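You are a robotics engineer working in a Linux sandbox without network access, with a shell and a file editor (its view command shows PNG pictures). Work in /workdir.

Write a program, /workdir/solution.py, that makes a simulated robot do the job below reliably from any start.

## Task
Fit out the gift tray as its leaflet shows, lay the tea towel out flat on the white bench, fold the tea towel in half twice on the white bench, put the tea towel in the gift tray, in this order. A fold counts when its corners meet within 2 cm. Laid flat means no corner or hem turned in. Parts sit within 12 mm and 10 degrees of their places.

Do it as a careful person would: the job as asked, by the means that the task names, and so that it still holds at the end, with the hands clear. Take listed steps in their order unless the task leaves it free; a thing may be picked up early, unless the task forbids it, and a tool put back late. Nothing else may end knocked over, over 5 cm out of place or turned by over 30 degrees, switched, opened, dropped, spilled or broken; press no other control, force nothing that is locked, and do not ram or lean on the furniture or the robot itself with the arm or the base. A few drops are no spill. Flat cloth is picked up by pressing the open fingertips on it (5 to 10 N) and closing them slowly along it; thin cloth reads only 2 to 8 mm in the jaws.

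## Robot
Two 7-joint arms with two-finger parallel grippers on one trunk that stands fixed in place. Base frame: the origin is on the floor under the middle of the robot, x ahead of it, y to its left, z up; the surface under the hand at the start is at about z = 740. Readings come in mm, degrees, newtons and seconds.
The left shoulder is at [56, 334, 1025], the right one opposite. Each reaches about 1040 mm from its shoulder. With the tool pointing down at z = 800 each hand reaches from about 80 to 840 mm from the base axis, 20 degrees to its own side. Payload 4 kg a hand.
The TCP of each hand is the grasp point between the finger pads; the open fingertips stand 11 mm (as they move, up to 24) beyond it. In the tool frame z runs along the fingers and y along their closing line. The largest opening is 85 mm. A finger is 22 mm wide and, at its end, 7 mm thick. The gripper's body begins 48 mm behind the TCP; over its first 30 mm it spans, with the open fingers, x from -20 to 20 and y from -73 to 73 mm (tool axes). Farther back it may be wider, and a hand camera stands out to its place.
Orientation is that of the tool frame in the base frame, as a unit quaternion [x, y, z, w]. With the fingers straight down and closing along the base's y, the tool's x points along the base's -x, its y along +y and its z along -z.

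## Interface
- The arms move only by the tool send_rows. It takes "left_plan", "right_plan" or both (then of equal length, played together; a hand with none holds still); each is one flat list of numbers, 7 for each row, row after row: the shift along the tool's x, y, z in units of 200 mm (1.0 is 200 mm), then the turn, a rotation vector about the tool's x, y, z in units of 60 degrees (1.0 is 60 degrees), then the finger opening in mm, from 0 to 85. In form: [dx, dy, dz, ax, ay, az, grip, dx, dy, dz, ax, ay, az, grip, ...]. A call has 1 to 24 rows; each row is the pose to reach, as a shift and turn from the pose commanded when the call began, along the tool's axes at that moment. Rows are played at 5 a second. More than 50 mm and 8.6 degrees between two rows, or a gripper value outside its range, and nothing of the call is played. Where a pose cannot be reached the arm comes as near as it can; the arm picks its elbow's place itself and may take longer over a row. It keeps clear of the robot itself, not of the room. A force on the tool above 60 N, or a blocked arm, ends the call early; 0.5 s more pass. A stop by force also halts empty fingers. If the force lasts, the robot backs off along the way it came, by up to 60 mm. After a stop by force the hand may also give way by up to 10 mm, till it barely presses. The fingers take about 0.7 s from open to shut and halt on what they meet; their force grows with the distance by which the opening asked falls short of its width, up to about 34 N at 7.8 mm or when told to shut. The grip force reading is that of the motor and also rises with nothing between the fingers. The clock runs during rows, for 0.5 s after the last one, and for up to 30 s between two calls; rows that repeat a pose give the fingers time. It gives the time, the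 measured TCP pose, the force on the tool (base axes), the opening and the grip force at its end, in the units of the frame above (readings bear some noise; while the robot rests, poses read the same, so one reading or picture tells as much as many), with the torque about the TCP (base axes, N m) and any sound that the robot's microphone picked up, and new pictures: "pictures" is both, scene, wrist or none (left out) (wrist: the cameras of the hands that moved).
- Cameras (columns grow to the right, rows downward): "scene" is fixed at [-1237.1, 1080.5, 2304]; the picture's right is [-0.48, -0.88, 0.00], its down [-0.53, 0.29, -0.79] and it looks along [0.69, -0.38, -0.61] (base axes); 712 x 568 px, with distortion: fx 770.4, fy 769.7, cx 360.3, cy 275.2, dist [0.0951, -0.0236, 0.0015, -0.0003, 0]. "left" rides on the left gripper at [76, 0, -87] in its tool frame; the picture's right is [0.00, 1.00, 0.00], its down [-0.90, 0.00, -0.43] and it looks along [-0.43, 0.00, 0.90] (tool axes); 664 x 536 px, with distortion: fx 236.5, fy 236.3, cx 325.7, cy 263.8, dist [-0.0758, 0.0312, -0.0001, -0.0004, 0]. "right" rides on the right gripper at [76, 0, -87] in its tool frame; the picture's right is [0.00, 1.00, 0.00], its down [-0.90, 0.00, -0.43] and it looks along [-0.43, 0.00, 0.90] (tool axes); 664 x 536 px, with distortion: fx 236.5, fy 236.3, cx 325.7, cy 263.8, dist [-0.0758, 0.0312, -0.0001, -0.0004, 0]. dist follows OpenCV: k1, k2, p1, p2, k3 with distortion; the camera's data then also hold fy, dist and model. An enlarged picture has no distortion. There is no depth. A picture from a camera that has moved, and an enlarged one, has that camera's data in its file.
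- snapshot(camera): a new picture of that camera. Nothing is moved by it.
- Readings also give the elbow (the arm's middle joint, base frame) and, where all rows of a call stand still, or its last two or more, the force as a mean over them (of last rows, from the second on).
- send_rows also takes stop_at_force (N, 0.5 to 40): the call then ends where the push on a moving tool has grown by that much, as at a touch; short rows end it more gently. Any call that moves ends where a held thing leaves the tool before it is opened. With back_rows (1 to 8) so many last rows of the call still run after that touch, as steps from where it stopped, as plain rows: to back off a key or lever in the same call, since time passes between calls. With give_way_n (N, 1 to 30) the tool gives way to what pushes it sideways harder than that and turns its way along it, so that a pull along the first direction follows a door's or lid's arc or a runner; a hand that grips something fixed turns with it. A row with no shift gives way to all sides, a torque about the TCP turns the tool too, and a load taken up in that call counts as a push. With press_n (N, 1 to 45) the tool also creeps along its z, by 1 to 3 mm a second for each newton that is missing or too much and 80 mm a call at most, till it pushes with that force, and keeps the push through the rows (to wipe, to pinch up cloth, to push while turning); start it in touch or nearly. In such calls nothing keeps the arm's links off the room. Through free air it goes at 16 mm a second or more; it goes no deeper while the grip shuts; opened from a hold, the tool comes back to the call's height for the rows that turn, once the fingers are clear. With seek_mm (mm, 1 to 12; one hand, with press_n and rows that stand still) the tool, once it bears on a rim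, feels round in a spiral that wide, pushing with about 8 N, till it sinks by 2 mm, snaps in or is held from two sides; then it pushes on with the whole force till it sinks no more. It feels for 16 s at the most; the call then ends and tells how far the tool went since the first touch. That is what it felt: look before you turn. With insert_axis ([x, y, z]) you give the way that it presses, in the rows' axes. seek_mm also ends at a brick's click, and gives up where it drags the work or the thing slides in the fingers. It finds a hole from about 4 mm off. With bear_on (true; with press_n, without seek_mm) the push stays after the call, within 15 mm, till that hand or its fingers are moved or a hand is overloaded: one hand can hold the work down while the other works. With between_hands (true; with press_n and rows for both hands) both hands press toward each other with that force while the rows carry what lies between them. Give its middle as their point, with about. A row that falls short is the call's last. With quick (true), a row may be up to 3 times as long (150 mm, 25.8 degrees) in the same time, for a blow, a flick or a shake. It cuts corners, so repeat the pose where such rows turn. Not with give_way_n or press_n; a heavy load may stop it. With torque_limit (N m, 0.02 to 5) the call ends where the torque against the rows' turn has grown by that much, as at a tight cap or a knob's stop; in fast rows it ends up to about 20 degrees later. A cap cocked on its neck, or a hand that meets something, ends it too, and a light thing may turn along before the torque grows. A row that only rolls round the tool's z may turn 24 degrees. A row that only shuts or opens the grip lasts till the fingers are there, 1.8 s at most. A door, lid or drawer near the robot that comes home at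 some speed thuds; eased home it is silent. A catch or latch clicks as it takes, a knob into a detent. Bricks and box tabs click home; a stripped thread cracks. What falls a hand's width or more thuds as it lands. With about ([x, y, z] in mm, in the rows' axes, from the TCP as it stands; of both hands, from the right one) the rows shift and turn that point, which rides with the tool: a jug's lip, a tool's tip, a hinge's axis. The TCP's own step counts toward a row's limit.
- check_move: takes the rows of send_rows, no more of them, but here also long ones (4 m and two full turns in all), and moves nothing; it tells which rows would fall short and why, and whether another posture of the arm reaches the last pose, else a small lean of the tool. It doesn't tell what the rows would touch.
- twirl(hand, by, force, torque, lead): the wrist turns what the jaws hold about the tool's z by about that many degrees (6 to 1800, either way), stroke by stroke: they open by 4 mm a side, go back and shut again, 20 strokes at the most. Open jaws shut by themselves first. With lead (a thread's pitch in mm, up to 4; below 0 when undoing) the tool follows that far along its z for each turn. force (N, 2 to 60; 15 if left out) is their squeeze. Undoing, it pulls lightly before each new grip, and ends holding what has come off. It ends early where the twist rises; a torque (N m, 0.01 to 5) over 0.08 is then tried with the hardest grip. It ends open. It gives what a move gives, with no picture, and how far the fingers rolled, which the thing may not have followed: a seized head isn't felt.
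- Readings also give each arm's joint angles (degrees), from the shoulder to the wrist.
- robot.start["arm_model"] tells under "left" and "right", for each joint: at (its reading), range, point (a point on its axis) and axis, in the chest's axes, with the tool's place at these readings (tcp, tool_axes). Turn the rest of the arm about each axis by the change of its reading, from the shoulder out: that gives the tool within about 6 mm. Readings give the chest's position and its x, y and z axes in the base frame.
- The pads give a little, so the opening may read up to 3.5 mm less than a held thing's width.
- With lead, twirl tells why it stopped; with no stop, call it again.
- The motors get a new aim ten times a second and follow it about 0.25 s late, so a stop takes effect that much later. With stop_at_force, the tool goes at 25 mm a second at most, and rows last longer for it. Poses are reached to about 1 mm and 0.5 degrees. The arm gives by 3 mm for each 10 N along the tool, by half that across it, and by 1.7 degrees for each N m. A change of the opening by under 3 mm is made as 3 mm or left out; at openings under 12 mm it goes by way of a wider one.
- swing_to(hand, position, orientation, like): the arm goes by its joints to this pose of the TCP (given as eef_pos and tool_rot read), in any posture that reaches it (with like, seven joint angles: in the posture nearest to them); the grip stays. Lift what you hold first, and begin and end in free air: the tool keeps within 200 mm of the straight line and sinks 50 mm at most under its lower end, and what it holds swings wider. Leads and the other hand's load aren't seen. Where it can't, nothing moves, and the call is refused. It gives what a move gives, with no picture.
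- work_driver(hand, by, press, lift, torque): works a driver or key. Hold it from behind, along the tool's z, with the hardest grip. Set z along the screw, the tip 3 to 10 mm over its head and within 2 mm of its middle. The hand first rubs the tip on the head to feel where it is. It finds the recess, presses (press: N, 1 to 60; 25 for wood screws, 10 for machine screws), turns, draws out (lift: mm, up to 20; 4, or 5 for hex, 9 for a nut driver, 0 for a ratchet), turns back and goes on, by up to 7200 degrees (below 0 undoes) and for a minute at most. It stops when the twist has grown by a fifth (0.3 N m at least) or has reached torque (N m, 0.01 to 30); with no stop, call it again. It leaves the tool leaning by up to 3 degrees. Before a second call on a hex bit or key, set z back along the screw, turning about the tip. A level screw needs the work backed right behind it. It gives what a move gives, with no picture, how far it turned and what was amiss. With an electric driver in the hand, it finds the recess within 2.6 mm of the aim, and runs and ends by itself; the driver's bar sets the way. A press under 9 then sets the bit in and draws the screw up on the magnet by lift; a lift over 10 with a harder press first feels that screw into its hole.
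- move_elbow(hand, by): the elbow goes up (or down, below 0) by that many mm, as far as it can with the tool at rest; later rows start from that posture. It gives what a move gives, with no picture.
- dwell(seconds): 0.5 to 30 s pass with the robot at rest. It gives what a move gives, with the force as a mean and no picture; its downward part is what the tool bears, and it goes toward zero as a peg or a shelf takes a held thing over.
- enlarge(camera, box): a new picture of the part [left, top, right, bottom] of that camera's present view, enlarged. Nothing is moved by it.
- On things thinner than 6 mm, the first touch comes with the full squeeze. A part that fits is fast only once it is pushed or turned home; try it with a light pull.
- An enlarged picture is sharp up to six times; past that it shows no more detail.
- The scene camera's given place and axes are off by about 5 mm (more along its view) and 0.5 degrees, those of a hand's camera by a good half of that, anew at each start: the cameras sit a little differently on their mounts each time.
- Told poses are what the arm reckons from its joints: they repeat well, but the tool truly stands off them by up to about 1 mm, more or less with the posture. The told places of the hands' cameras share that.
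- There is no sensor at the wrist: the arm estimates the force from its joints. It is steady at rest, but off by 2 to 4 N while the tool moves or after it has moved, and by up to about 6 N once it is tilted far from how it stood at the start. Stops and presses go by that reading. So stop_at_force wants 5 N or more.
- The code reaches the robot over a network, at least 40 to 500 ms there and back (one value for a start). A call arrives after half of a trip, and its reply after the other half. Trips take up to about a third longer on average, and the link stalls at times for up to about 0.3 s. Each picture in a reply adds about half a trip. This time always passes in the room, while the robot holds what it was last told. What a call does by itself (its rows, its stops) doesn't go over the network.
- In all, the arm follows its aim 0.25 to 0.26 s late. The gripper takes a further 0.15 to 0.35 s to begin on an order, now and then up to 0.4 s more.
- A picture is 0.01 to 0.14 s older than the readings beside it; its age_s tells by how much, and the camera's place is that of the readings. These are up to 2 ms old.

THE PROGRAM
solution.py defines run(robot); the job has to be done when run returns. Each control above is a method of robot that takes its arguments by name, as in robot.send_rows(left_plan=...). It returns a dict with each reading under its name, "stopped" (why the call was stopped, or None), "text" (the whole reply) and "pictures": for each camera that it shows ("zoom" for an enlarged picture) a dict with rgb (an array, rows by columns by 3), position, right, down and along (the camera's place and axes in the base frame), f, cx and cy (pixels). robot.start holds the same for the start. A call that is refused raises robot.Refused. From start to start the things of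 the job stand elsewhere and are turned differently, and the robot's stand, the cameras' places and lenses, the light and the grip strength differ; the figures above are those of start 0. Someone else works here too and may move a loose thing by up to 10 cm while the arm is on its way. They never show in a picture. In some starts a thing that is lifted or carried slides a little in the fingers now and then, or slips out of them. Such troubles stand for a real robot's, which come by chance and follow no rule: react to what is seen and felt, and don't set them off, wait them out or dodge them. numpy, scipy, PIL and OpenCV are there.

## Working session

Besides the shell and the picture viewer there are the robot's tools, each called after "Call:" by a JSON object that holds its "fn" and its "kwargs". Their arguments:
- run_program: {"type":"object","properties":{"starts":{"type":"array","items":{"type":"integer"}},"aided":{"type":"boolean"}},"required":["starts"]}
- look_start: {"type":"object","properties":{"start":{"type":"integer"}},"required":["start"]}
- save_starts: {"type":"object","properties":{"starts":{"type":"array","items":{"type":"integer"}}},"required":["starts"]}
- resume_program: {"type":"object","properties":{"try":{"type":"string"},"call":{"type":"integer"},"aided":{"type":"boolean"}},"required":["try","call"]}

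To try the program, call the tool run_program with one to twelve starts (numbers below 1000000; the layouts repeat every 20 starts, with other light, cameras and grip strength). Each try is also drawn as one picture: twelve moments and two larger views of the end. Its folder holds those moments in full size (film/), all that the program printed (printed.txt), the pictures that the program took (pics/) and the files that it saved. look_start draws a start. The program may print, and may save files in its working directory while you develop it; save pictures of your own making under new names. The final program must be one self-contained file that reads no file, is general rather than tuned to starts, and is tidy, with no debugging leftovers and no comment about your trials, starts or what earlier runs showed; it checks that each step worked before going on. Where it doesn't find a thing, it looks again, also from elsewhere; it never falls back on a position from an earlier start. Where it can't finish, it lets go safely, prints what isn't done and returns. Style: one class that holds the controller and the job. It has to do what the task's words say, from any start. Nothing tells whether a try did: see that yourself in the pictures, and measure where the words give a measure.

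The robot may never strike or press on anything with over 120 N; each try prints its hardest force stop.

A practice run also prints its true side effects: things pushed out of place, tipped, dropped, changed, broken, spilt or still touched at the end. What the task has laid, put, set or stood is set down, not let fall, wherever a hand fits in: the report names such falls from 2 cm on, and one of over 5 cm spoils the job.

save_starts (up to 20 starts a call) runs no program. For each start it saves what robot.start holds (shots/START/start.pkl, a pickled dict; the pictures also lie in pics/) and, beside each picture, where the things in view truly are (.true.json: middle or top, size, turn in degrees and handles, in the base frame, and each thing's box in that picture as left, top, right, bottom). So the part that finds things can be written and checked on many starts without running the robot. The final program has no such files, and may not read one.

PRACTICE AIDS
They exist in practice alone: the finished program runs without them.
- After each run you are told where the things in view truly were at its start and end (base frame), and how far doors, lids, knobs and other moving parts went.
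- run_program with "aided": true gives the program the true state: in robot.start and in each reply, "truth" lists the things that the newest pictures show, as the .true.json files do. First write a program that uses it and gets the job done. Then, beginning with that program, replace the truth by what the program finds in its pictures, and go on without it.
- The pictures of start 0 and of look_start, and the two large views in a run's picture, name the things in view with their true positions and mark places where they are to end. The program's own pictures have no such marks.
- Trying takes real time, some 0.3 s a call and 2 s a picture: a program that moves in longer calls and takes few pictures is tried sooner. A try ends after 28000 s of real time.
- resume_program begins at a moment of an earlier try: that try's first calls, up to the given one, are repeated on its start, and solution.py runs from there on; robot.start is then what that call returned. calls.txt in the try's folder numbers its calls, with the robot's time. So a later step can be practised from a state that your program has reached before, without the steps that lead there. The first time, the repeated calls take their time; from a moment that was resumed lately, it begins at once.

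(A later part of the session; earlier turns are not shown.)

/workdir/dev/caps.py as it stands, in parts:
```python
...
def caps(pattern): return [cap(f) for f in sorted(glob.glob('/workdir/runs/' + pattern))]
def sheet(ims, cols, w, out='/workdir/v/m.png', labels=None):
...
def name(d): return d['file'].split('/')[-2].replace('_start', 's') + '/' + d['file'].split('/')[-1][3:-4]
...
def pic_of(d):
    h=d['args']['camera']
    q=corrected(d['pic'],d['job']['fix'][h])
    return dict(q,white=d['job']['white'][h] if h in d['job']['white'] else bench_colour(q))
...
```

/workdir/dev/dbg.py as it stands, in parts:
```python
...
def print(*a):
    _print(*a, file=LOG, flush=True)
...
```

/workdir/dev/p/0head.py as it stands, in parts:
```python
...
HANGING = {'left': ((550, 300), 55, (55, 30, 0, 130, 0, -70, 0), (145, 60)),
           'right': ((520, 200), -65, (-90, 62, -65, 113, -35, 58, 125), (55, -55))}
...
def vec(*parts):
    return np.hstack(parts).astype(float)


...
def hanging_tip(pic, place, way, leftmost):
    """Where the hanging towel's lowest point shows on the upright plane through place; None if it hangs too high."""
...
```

View /workdir/v/m.png

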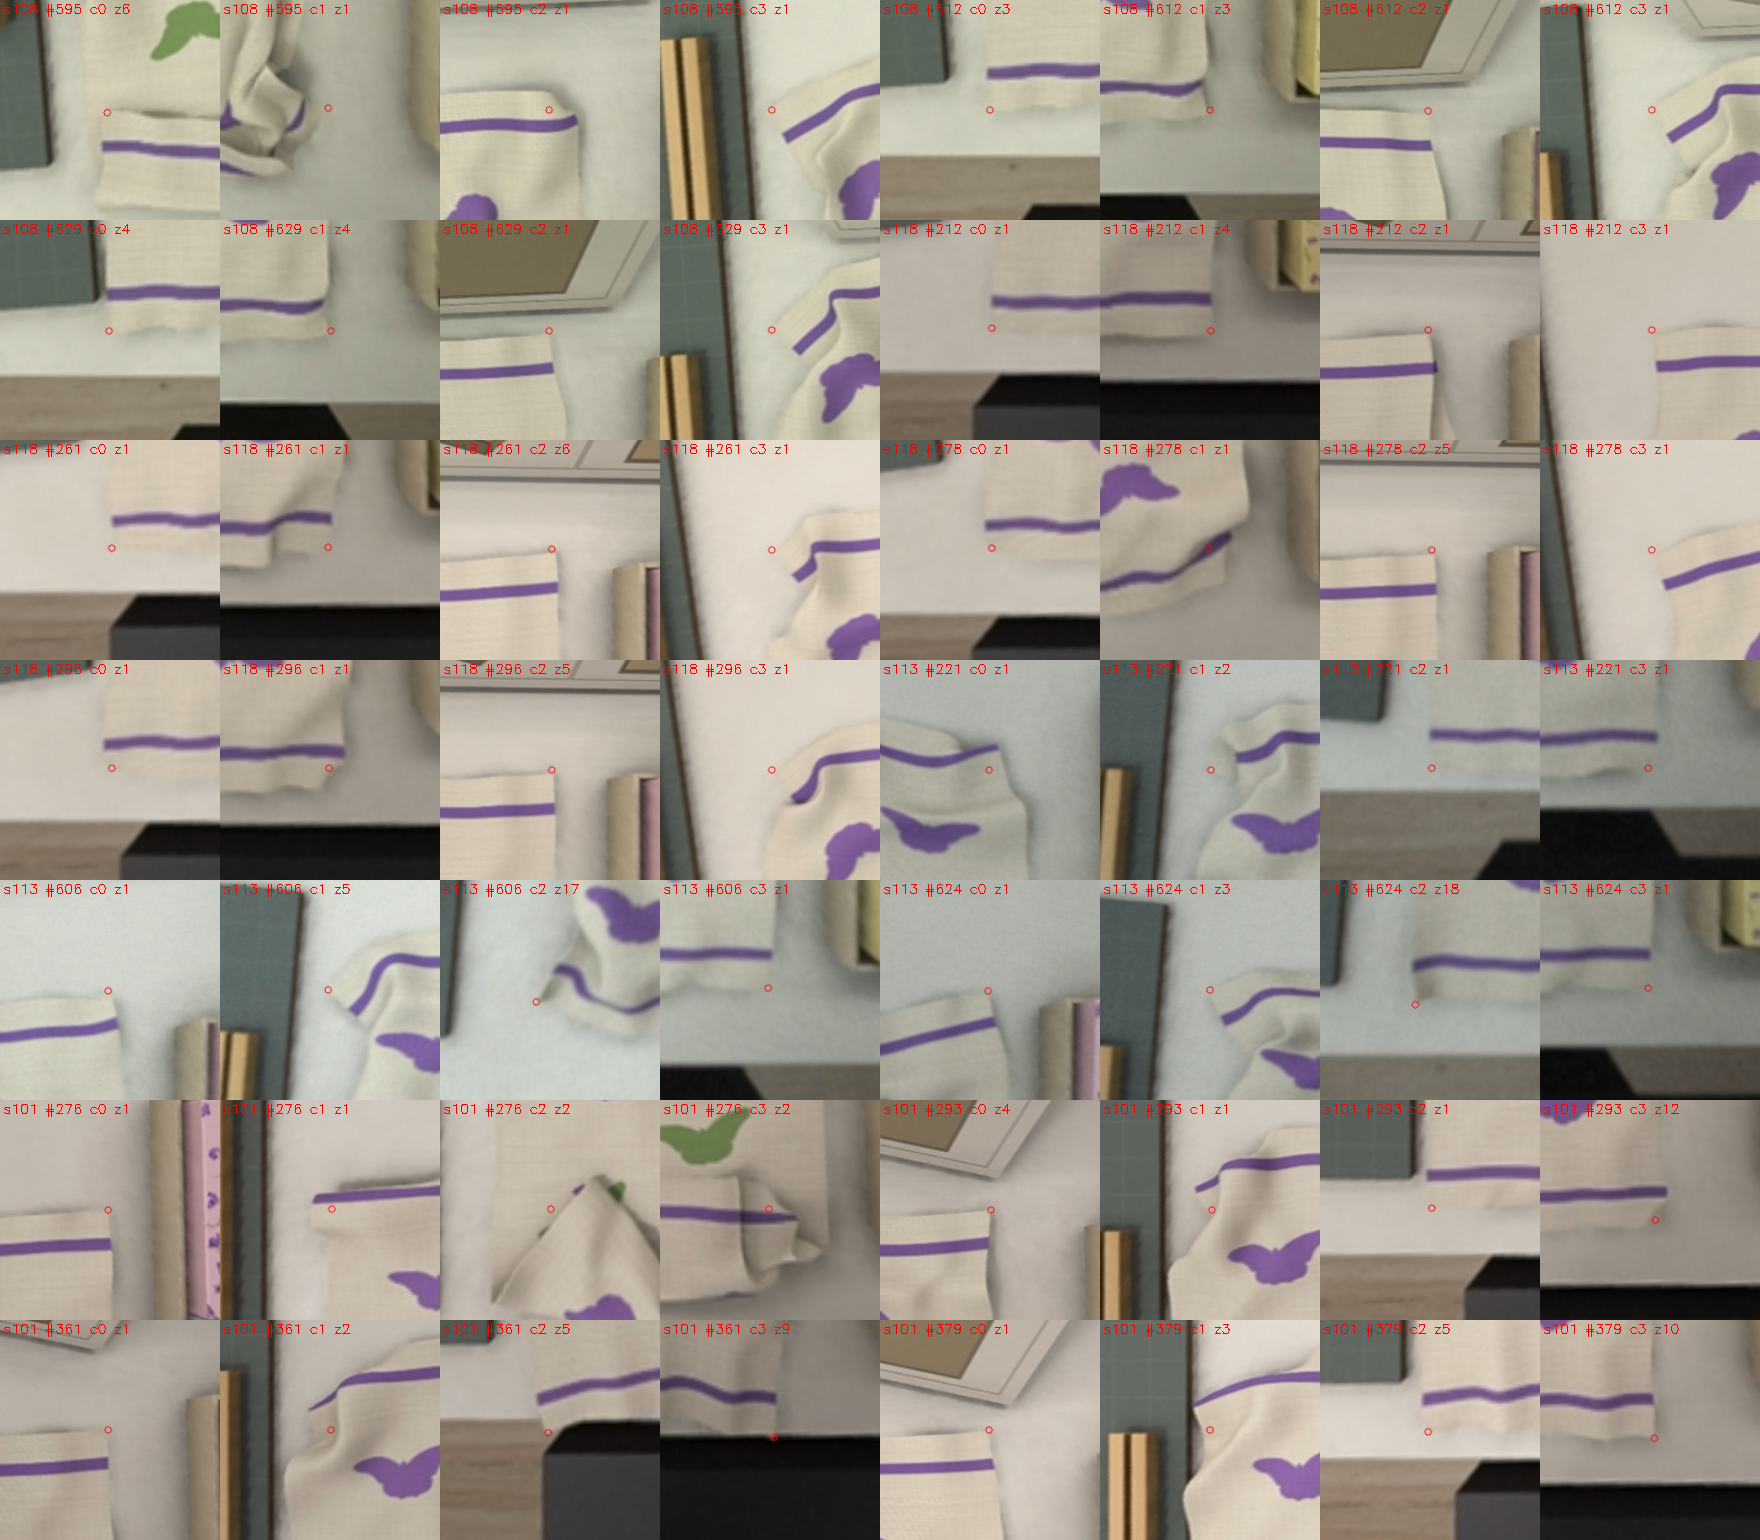

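```bash
cd /workdir/dev; cat lk.py caps.py; sed -n 290,335p ../runs/058_start111/calls.txt | cut -c1-160; ls ../runs/058_start111 | grep lowest | head -30
```

```text
import sys
from caps import *
ims=[];lab=[]
D=sum([caps(p+'/cap*look*') for p in sys.argv[1].split(',')],[])
if len(sys.argv)>2: D=eval('D'+sys.argv[2]) if sys.argv[2][0]=='[' else [d for d in D if d['call'] in eval(sys.argv[2])]
cols=int(sys.argv[3]) if len(sys.argv)>3 else 5
for d in D:
    q=pic_of(d); j=d['job']; P=raster((j["edge"]+210,j["side"]+300),(210,298),1.5)
    cl,st,mk=towel_in(q,P,P[...,0]<j["edge"]+np.polyval(j["foot"] if j["foot"][1]!=290 else (0,400),np.clip(P[...,1]-j["side"],20,370))+4); im=ortho(q,P,743).copy()
    def px(p): return tuple(int(v) for v in np.round((p-P[0,0])/1.5)[::-1])
    if len(cl):
        m=np.zeros(P.shape[:2],bool); m[tuple(np.round((cl-P[0,0])/1.5).astype(int).T)]=1; im[m&~ndimage.binary_erosion(m)]=(255,0,0)
    for c in d['truth']['tea towel']['own_corners']: cv2.circle(im,px(vec(c[:2])),4,(0,120,255),1)
    fc=tips(cl,st) if len(cl) else []; fc=[c for c in fc if c[0][0]<j['edge']+370]
    for i,c in enumerate(fc[:4]):
        cv2.line(im,px(c[0]),px(c[0]+36*heading(c[1])),(0,200,0) if i==0 else (255,160,0),2); cv2.line(im,px(c[0]),px(c[0]+18*heading(c[2])),(0,200,0) if i==0 else (255,160,0),2)
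    ims.append(im[::-1,::-1]); lab.append(name(d)[3:].split('/')[0]+' #%d '%d['call']+' '.join('%d'%flaw(cl,p) for p in st[:2] if extent(p)>380))
sheet(ims[:30],cols,1600//cols,labels=lab)
import pickle, glob, cv2, numpy as np
def cap(f):
    d = pickle.load(open(f, 'rb')); p = d['pic']
    p['rgb'] = cv2.imdecode(p['rgb'], cv2.IMREAD_COLOR)
    d['file'] = f
    return d
def caps(pattern): return [cap(f) for f in sorted(glob.glob('/workdir/runs/' + pattern))]
def sheet(ims, cols, w, out='/workdir/v/m.png', labels=None):
    h = int(max(w * im.shape[0] / im.shape[1] for im in ims)); tiles = []
    for i, im in enumerate(ims):
        if im.dtype != np.uint8: im = np.clip(im, 0, 255).astype(np.uint8)
        if im.ndim == 2: im = np.dstack([im] * 3)
        t = np.zeros((h, w, 3), np.uint8); r = cv2.resize(im[..., ::-1], (w, int(w * im.shape[0] / im.shape[1])), interpolation=cv2.INTER_AREA); t[:r.shape[0]] = r
        if labels: cv2.putText(t, str(labels[i]), (3, 13), 0, 0.45, (0, 0, 255), 1)
        tiles.append(t)
    while len(tiles) % cols: tiles.append(tiles[0] * 0)
    cv2.imwrite(out, np.vstack([np.hstack(tiles[i:i + cols]) for i in range(0, len(tiles), cols)]))
def name(d): return d['file'].split('/')[-2].replace('_start', 's') + '/' + d['file'].split('/')[-1][3:-4]
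exec(open('/workdir/dev/p/0head.py').read())
np.set_printoptions(precision=1,suppress=True,linewidth=250)
def pic_of(d):
    h=d['args']['camera']
    q=corrected(d['pic'],d['job']['fix'][h])
    return dict(q,white=d['job']['white'][h] if h in d['job']['white'] else bench_colour(q))
def ortho(q,P,z):
    uv=project(q,lift(P,z)).astype(np.float32); return cv2.remap(q['rgb'],uv[...,0],uv[...,1],1)
290 673.8 s send_rows
291 677.5 s send_rows
292 681.5 s send_rows
293 685.5 s send_rows
294 695.4 s swing_to
295 698.8 s send_rows
296 701.2 s dwell
297 703.6 s send_rows
298 703.9 s snapshot
299 705.3 s send_rows
300 706.7 s send_rows
301 707.0 s snapshot
302 708.6 s send_rows
303 710.0 s send_rows
304 710.3 s snapshot
305 712.3 s send_rows
306 712.6 s snapshot
307 714.2 s send_rows
308 715.6 s send_rows
309 715.9 s snapshot
310 717.6 s send_rows
311 719.0 s send_rows
312 719.3 s snapshot
313 720.9 s send_rows
314 722.3 s send_rows
315 722.6 s snapshot
316 724.3 s send_rows
317 725.7 s send_rows
318 726.0 s snapshot
319 727.9 s send_rows
320 728.3 s snapshot
321 730.2 s send_rows
322 730.5 s snapshot
323 733.3 s send_rows
324 735.6 s send_rows
325 745.2 s swing_to
326 749.6 s send_rows
327 753.2 s send_rows
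328 756.8 s send_rows
329 758.8 s send_rows
330 760.4 s send_rows
331 763.3 s send_rows
332 763.6 s enlarge
333 765.3 s send_rows
334 765.6 s enlarge
335 769.0 s send_rows
cap036_lowestpoint.pkl
cap037_lowestpoint.pkl
cap038_lowestpoint.pkl
cap039_lowestpoint.pkl
cap040_lowestpoint.pkl
cap041_lowestpoint.pkl
cap042_lowestpoint.pkl
cap043_lowestpoint.pkl
cap044_lowestpoint.pkl
cap045_lowestpoint.pkl
cap065_lowestpoint.pkl
cap066_lowestpoint.pkl
cap067_lowestpoint.pkl
cap068_lowestpoint.pkl
cap069_lowestpoint.pkl
cap070_lowestpoint.pkl
cap071_lowestpoint.pkl
cap072_lowestpoint.pkl
cap073_lowestpoint.pkl
cap074_lowestpoint.pkl
cap078_lowestpoint.pkl
cap079_lowestpoint.pkl
cap080_lowestpoint.pkl
cap081_lowestpoint.pkl
cap082_lowestpoint.pkl
cap083_lowestpoint.pkl
cap084_lowestpoint.pkl
cap085_lowestpoint.pkl
cap086_lowestpoint.pkl
cap087_lowestpoint.pkl
```

```bash
cd /workdir/dev; sed -n 568,625p ../runs/058_start115/calls.txt | cut -c1-200; ls ../runs/058_start115/film
```

```text
568 1401.5 s snapshot
569 1404.8 s send_rows
570 1407.6 s send_rows
571 1411.7 s send_rows
572 1414.1 s send_rows
573 1415.7 s send_rows
574 1425.1 s swing_to
575 1428.5 s send_rows
576 1430.8 s dwell
577 1432.9 s send_rows
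578 1433.2 s snapshot
579 1434.5 s send_rows
580 1435.8 s send_rows
581 1436.1 s snapshot
582 1437.4 s send_rows
583 1438.8 s send_rows
584 1439.1 s snapshot
585 1440.6 s send_rows
586 1442.0 s send_rows
587 1442.3 s snapshot
588 1444.3 s send_rows
589 1445.9 s send_rows
590 1446.2 s snapshot
591 1447.3 s send_rows
592 1448.7 s send_rows
593 1449.0 s snapshot
594 1450.4 s send_rows
595 1451.7 s send_rows
596 1452.0 s snapshot
597 1453.5 s send_rows
598 1454.8 s send_rows
599 1455.1 s snapshot
600 1456.5 s send_rows
601 1457.8 s send_rows
602 1458.1 s snapshot
603 1459.4 s send_rows
604 1460.9 s send_rows
605 1461.2 s snapshot
606 1462.5 s send_rows
607 1465.3 s send_rows
608 1466.9 s send_rows
609 1476.9 s swing_to
610 1480.9 s send_rows
611 1484.0 s swing_to
612 1487.2 s send_rows
613 1490.9 s send_rows
614 1492.9 s send_rows
615 1494.3 s send_rows
616 1497.3 s send_rows
617 1497.6 s enlarge
618 1499.4 s send_rows
619 1499.7 s enlarge
620 1503.2 s send_rows
621 1505.8 s send_rows
622 1506.0 s enlarge
623 1507.6 s send_rows
624 1507.9 s enlarge
625 1511.2 s send_rows
00_0s.png
01_64s.png
02_108s.png
03_178s.png
04_254s.png
05_395s.png
06_559s.png
07_816s.png
08_958s.png
09_1187s.png
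10_1392s.png
11_1653s.png
```

```bash
cd /workdir/dev; cat > /tmp/v.py <<'EOF'
from caps import *
D=caps('058_start111/cap*lowest*')
D=[d for d in D if 298<=d['call']<=374]
E=[d for d in caps('058_start115/cap*') if 568<=d['call']<=625]
ims=[d['pic']['rgb'] for d in D[:10]+E[:1]+E[1:11:2]+E[11:]]
sheet(ims,5,330,labels=[name(d)+' #%d'%d['call'] for d in D[:10]+E[:1]+E[1:11:2]+E[11:]])
for d in D[:10]:
    q=pic_of(d); place,way,_,asides=HANGING['left']; print(d['call'],d['job']['at']['left'],hanging_tip(q,vec(place),way,130),hanging_tip(q,vec(place),way,45),d['truth']['tea towel']['own_corners'])
for d in E[:11]: print(d['call'],d['job']['at'],d['truth']['tea towel']['own_corners'])
print([ (k,v['centre']) for k,v in E[5]['truth'].items()])
EOF
PYTHONPATH=. python3 /tmp/v.py
```

```text
Traceback (most recent call last):
  File "/tmp/v.py", line 1, in <module>
    from caps import *
  File "/workdir/dev/caps.py", line 1, in <module>
    import pickle, glob, cv2, numpy as np
ModuleNotFoundError: No module named 'cv2'
```

View /workdir/v/m.png

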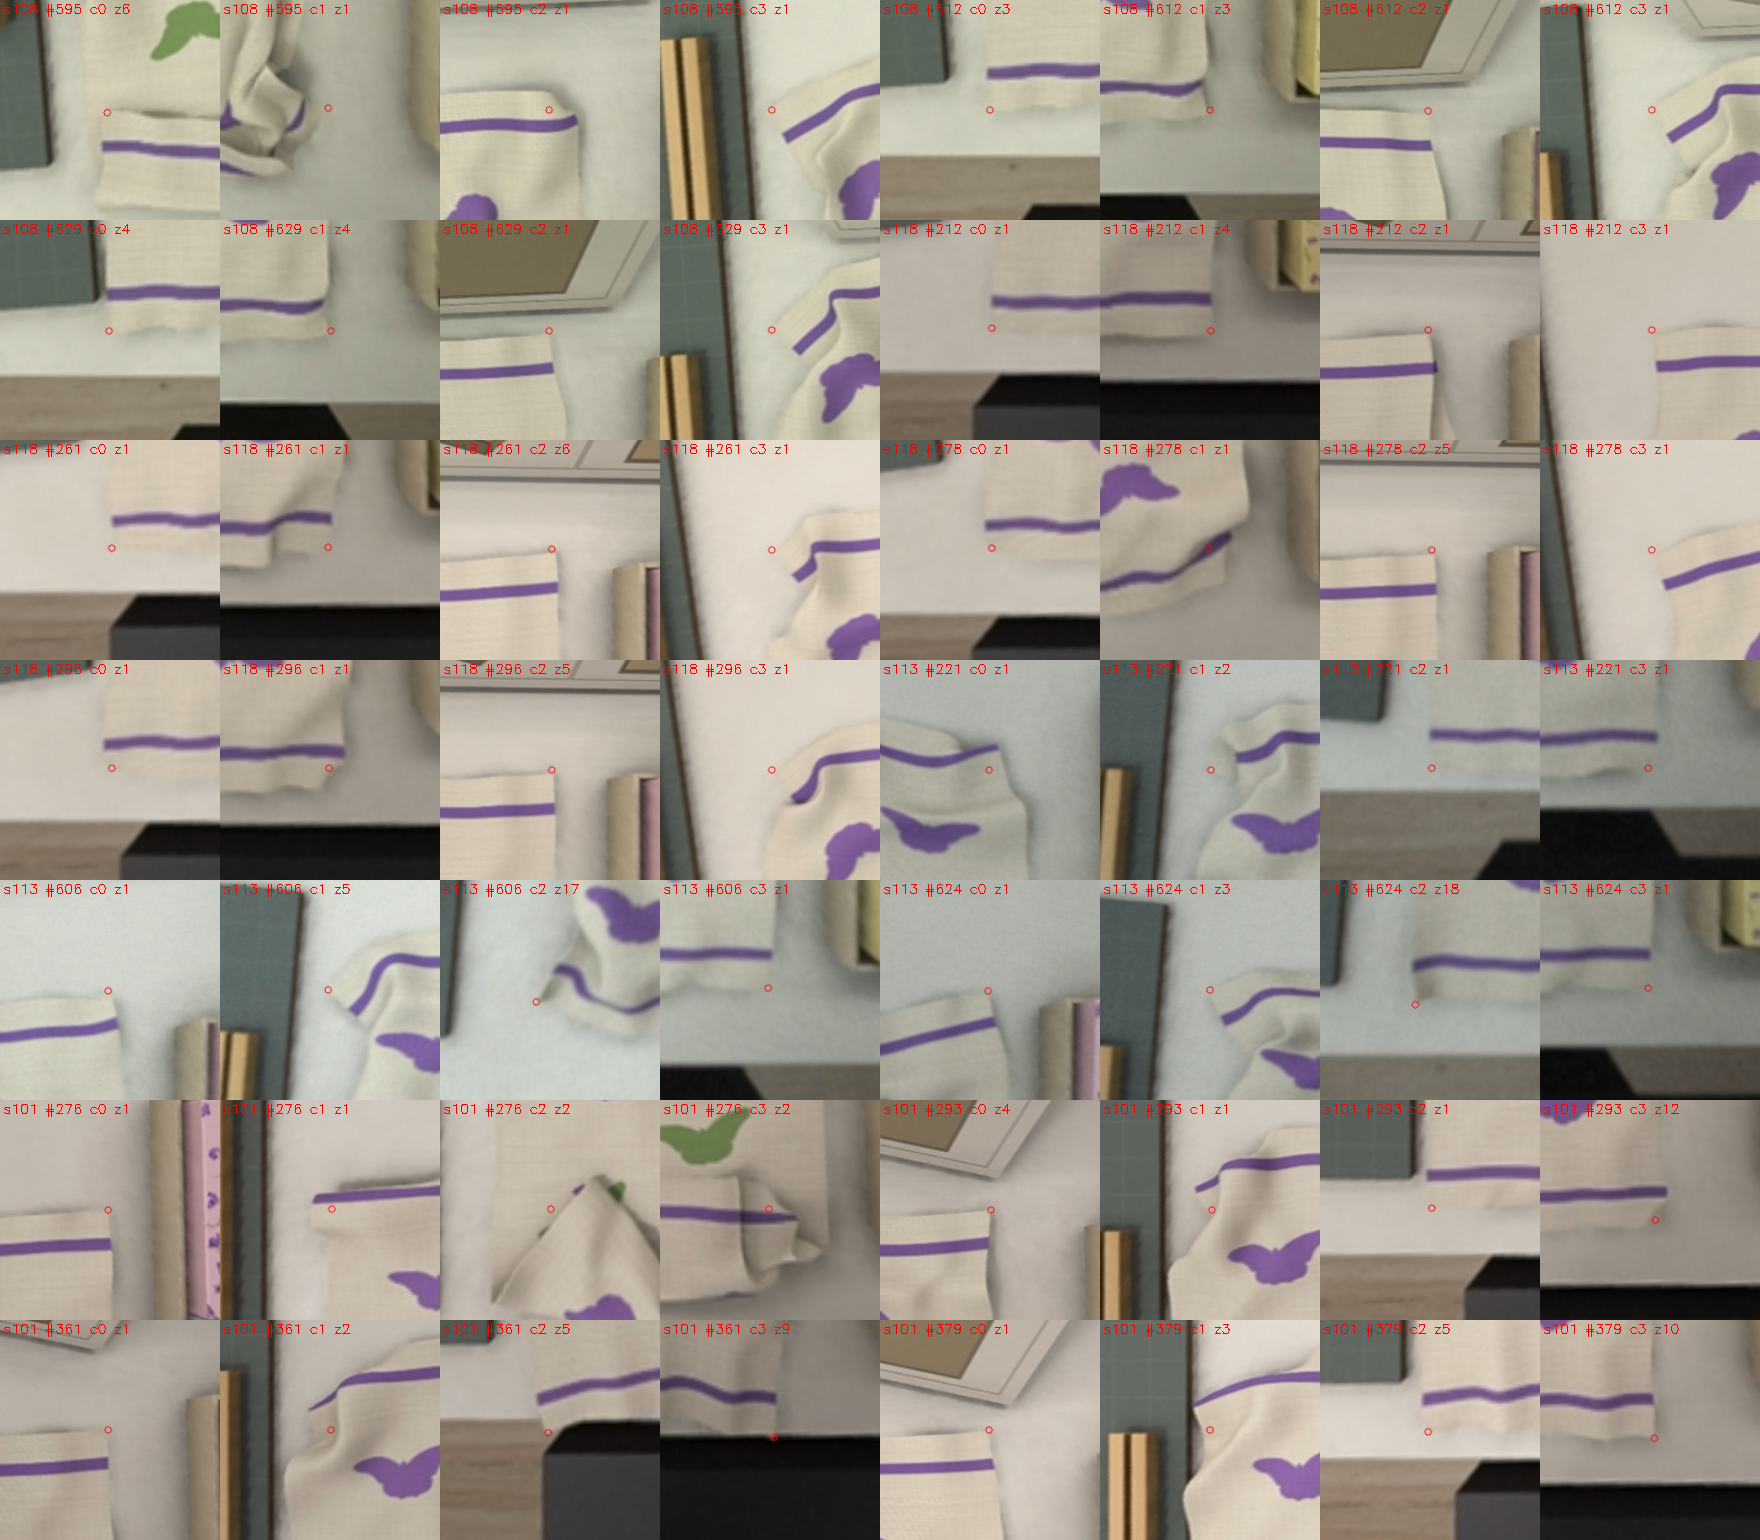

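View /workdir/runs/058_start115/film.png

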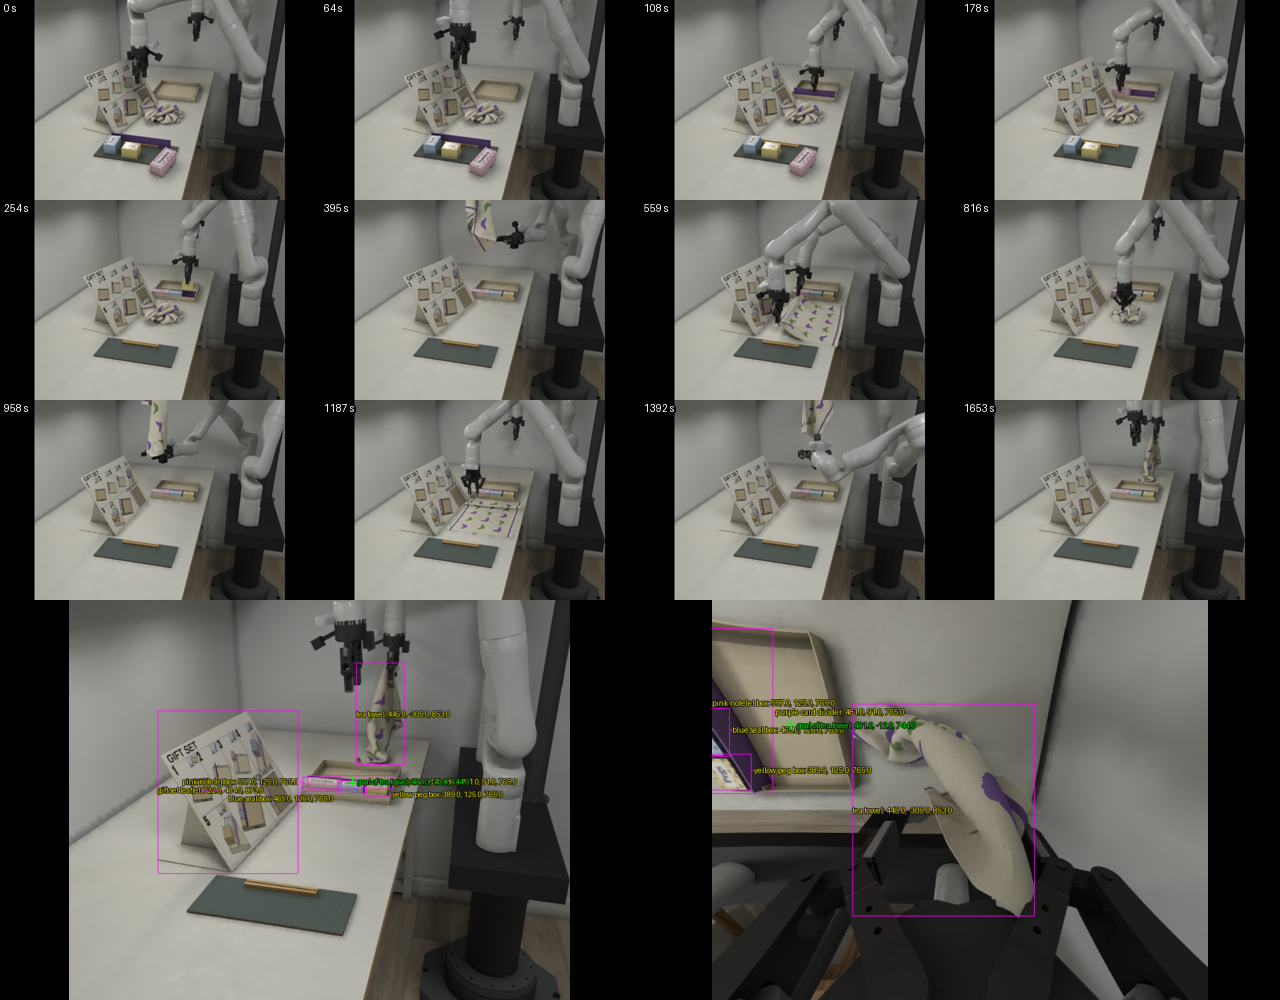

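```bash
cd /workdir/dev; cp /tmp/v.py tv.py; python3 tv.py
```

```text
298 [ 526.5  301.8 1456. ] [ 443.9  374.3 1009. ] None [[595.0, 261.0, 1357.0], [575.0, 239.0, 1369.0], [567.0, 271.0, 1202.0], [592.0, 262.0, 1349.0]]
301 [ 526.3  301.1 1500.9] [ 444.3  374.  1009. ] None [[595.0, 260.0, 1402.0], [574.0, 239.0, 1413.0], [567.0, 270.0, 1246.0], [592.0, 261.0, 1394.0]]
304 [ 527.1  301.1 1530.9] [ 443.9  374.3 1009. ] None [[595.0, 260.0, 1432.0], [575.0, 239.0, 1443.0], [569.0, 270.0, 1277.0], [593.0, 261.0, 1424.0]]
306 [ 527.2  301.  1530.9] [ 472.3  354.4 1009. ] None [[596.0, 260.0, 1432.0], [575.0, 239.0, 1443.0], [568.0, 271.0, 1277.0], [593.0, 261.0, 1424.0]]
309 [ 527.   301.1 1471.1] [ 472.8  354.  1009. ] None [[595.0, 260.0, 1372.0], [575.0, 239.0, 1383.0], [567.0, 270.0, 1217.0], [593.0, 261.0, 1364.0]]
312 [ 527.   300.7 1411.1] [ 472.9  354.  1009. ] None [[595.0, 260.0, 1312.0], [574.0, 239.0, 1323.0], [565.0, 271.0, 1157.0], [592.0, 260.0, 1304.0]]
315 [ 527.1  301.4 1351.4] [ 472.5  354.3 1009. ] None [[595.0, 261.0, 1252.0], [574.0, 239.0, 1263.0], [568.0, 270.0, 1097.0], [593.0, 261.0, 1244.0]]
318 [ 526.8  301.6 1291. ] [ 472.4  354.4 1009. ] [ 576.7  281.3 1041. ] [[595.0, 261.0, 1192.0], [574.0, 240.0, 1203.0], [567.0, 271.0, 1037.0], [593.0, 261.0, 1184.0]]
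320 [ 526.7  301.6 1291. ] [ 443.9  374.3 1009. ] [ 579.4  279.4 1040. ] [[595.0, 261.0, 1192.0], [574.0, 239.0, 1203.0], [567.0, 270.0, 1037.0], [592.0, 261.0, 1184.0]]
322 [ 526.8  301.5 1291.1] [ 472.9  354.  1009. ] [ 575.9  281.8 1040. ] [[595.0, 261.0, 1192.0], [574.0, 239.0, 1203.0], [567.0, 271.0, 1037.0], [593.0, 261.0, 1184.0]]
568 {'left': array([388.2, 352.1, 929. ]), 'right': array([ 505. ,  183.4, 1496.9])} [[489.0, 277.0, 1125.0], [514.0, 149.0, 1500.0], [487.0, 144.0, 1287.0], [459.0, 210.0, 1026.0]]
578 {'left': array([ 507.9,  279.7, 1473.1]), 'right': array([336.1, 222.3, 958.1])} [[588.0, 266.0, 1198.0], [356.0, 210.0, 946.0], [434.0, 285.0, 1115.0], [506.0, 303.0, 1476.0]]
581 {'left': array([ 472.7,  261.4, 1460.5]), 'right': array([322.6, 225.8, 935. ])} [[513.0, 229.0, 1176.0], [340.0, 218.0, 928.0], [440.0, 263.0, 1099.0], [473.0, 286.0, 1462.0]]
584 {'left': array([ 450. ,  260.2, 1480. ]), 'right': array([319.9, 225.2, 929.6])} [[487.0, 225.0, 1195.0], [332.0, 221.0, 928.0], [410.0, 284.0, 1117.0], [452.0, 284.0, 1484.0]]
587 {'left': array([ 438.7,  263.8, 1487.6]), 'right': array([321.2, 225. , 931.7])} [[484.0, 279.0, 1204.0], [327.0, 223.0, 931.0], [385.0, 301.0, 1117.0], [436.0, 284.0, 1494.0]]
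590 {'left': array([ 437.6,  263.2, 1507.8]), 'right': array([321.5, 226. , 931.5])} [[508.0, 253.0, 1233.0], [326.0, 225.0, 934.0], [333.0, 302.0, 1139.0], [435.0, 280.0, 1514.0]]
593 {'left': array([ 438.3,  263.1, 1507.9]), 'right': array([320.7, 225.8, 929.9])} [[513.0, 266.0, 1234.0], [327.0, 225.0, 933.0], [331.0, 297.0, 1140.0], [435.0, 280.0, 1515.0]]
596 {'left': array([ 438.4,  263. , 1507.7]), 'right': array([320.6, 225. , 929.9])} [[513.0, 253.0, 1234.0], [327.0, 224.0, 932.0], [314.0, 291.0, 1144.0], [436.0, 280.0, 1514.0]]
599 {'left': array([ 438.3,  262.3, 1508.8]), 'right': array([321.4, 224.9, 929.4])} [[511.0, 252.0, 1235.0], [328.0, 224.0, 932.0], [295.0, 283.0, 1150.0], [435.0, 280.0, 1515.0]]
602 {'left': array([ 438.2,  262.1, 1509.3]), 'right': array([320.4, 225.2, 929.3])} [[508.0, 259.0, 1236.0], [326.0, 225.0, 932.0], [293.0, 279.0, 1151.0], [435.0, 279.0, 1516.0]]
605 {'left': array([ 438.2,  262.1, 1509.2]), 'right': array([320.4, 225.2, 929.2])} [[508.0, 263.0, 1235.0], [326.0, 224.0, 932.0], [293.0, 280.0, 1151.0], [435.0, 279.0, 1516.0]]
[('purple card divider', [481.0, 91.0, 765.0]), ('pink notelet box', [557.0, 125.0, 765.0]), ('blue seal box', [465.0, 126.0, 765.0]), ('yellow peg box', [389.0, 125.0, 765.0]), ('tea towel', [384.0, 229.0, 1218.0]), ('gift set leaflet', [722.0, 404.0, 873.0]), ('gift parts board', [506.0, 713.0, 748.0]), ('gift tray', [481.0, 20.0, 755.0])]
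```

View /workdir/v/m.png

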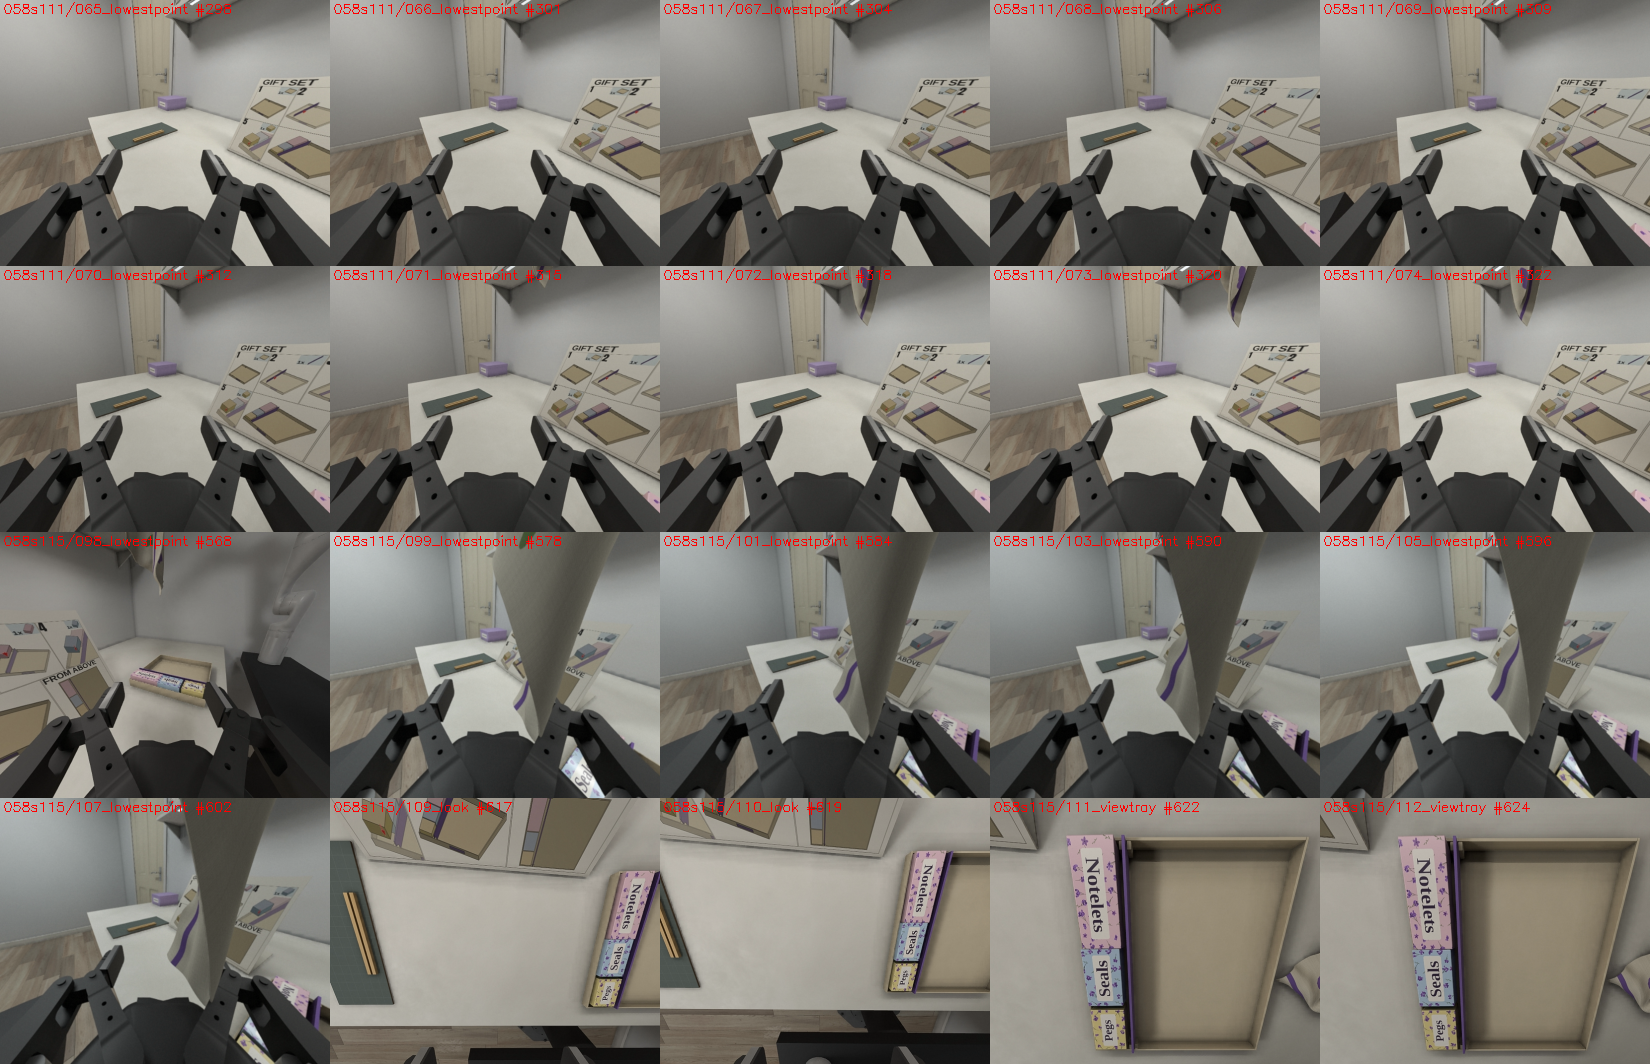

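```bash
cd /workdir/dev; cat > tv.py <<'EOF'
from caps import *
D=[]
for s in (100,103,108,111,113,115,116):
    A=caps('058_start%d/cap*'%s); 
    for i,d in enumerate(A):
        if d['tag']=='open' and d['args']['camera']=='left': D+=[A[i-2],A[i-1],d,A[i+1]]
D=D[:32]
sheet([d['pic']['rgb'] for d in D],4,440,labels=[name(d)+' #%d'%d['call'] for d in D])
EOF
python3 tv.py
```

```text
(no output)
```

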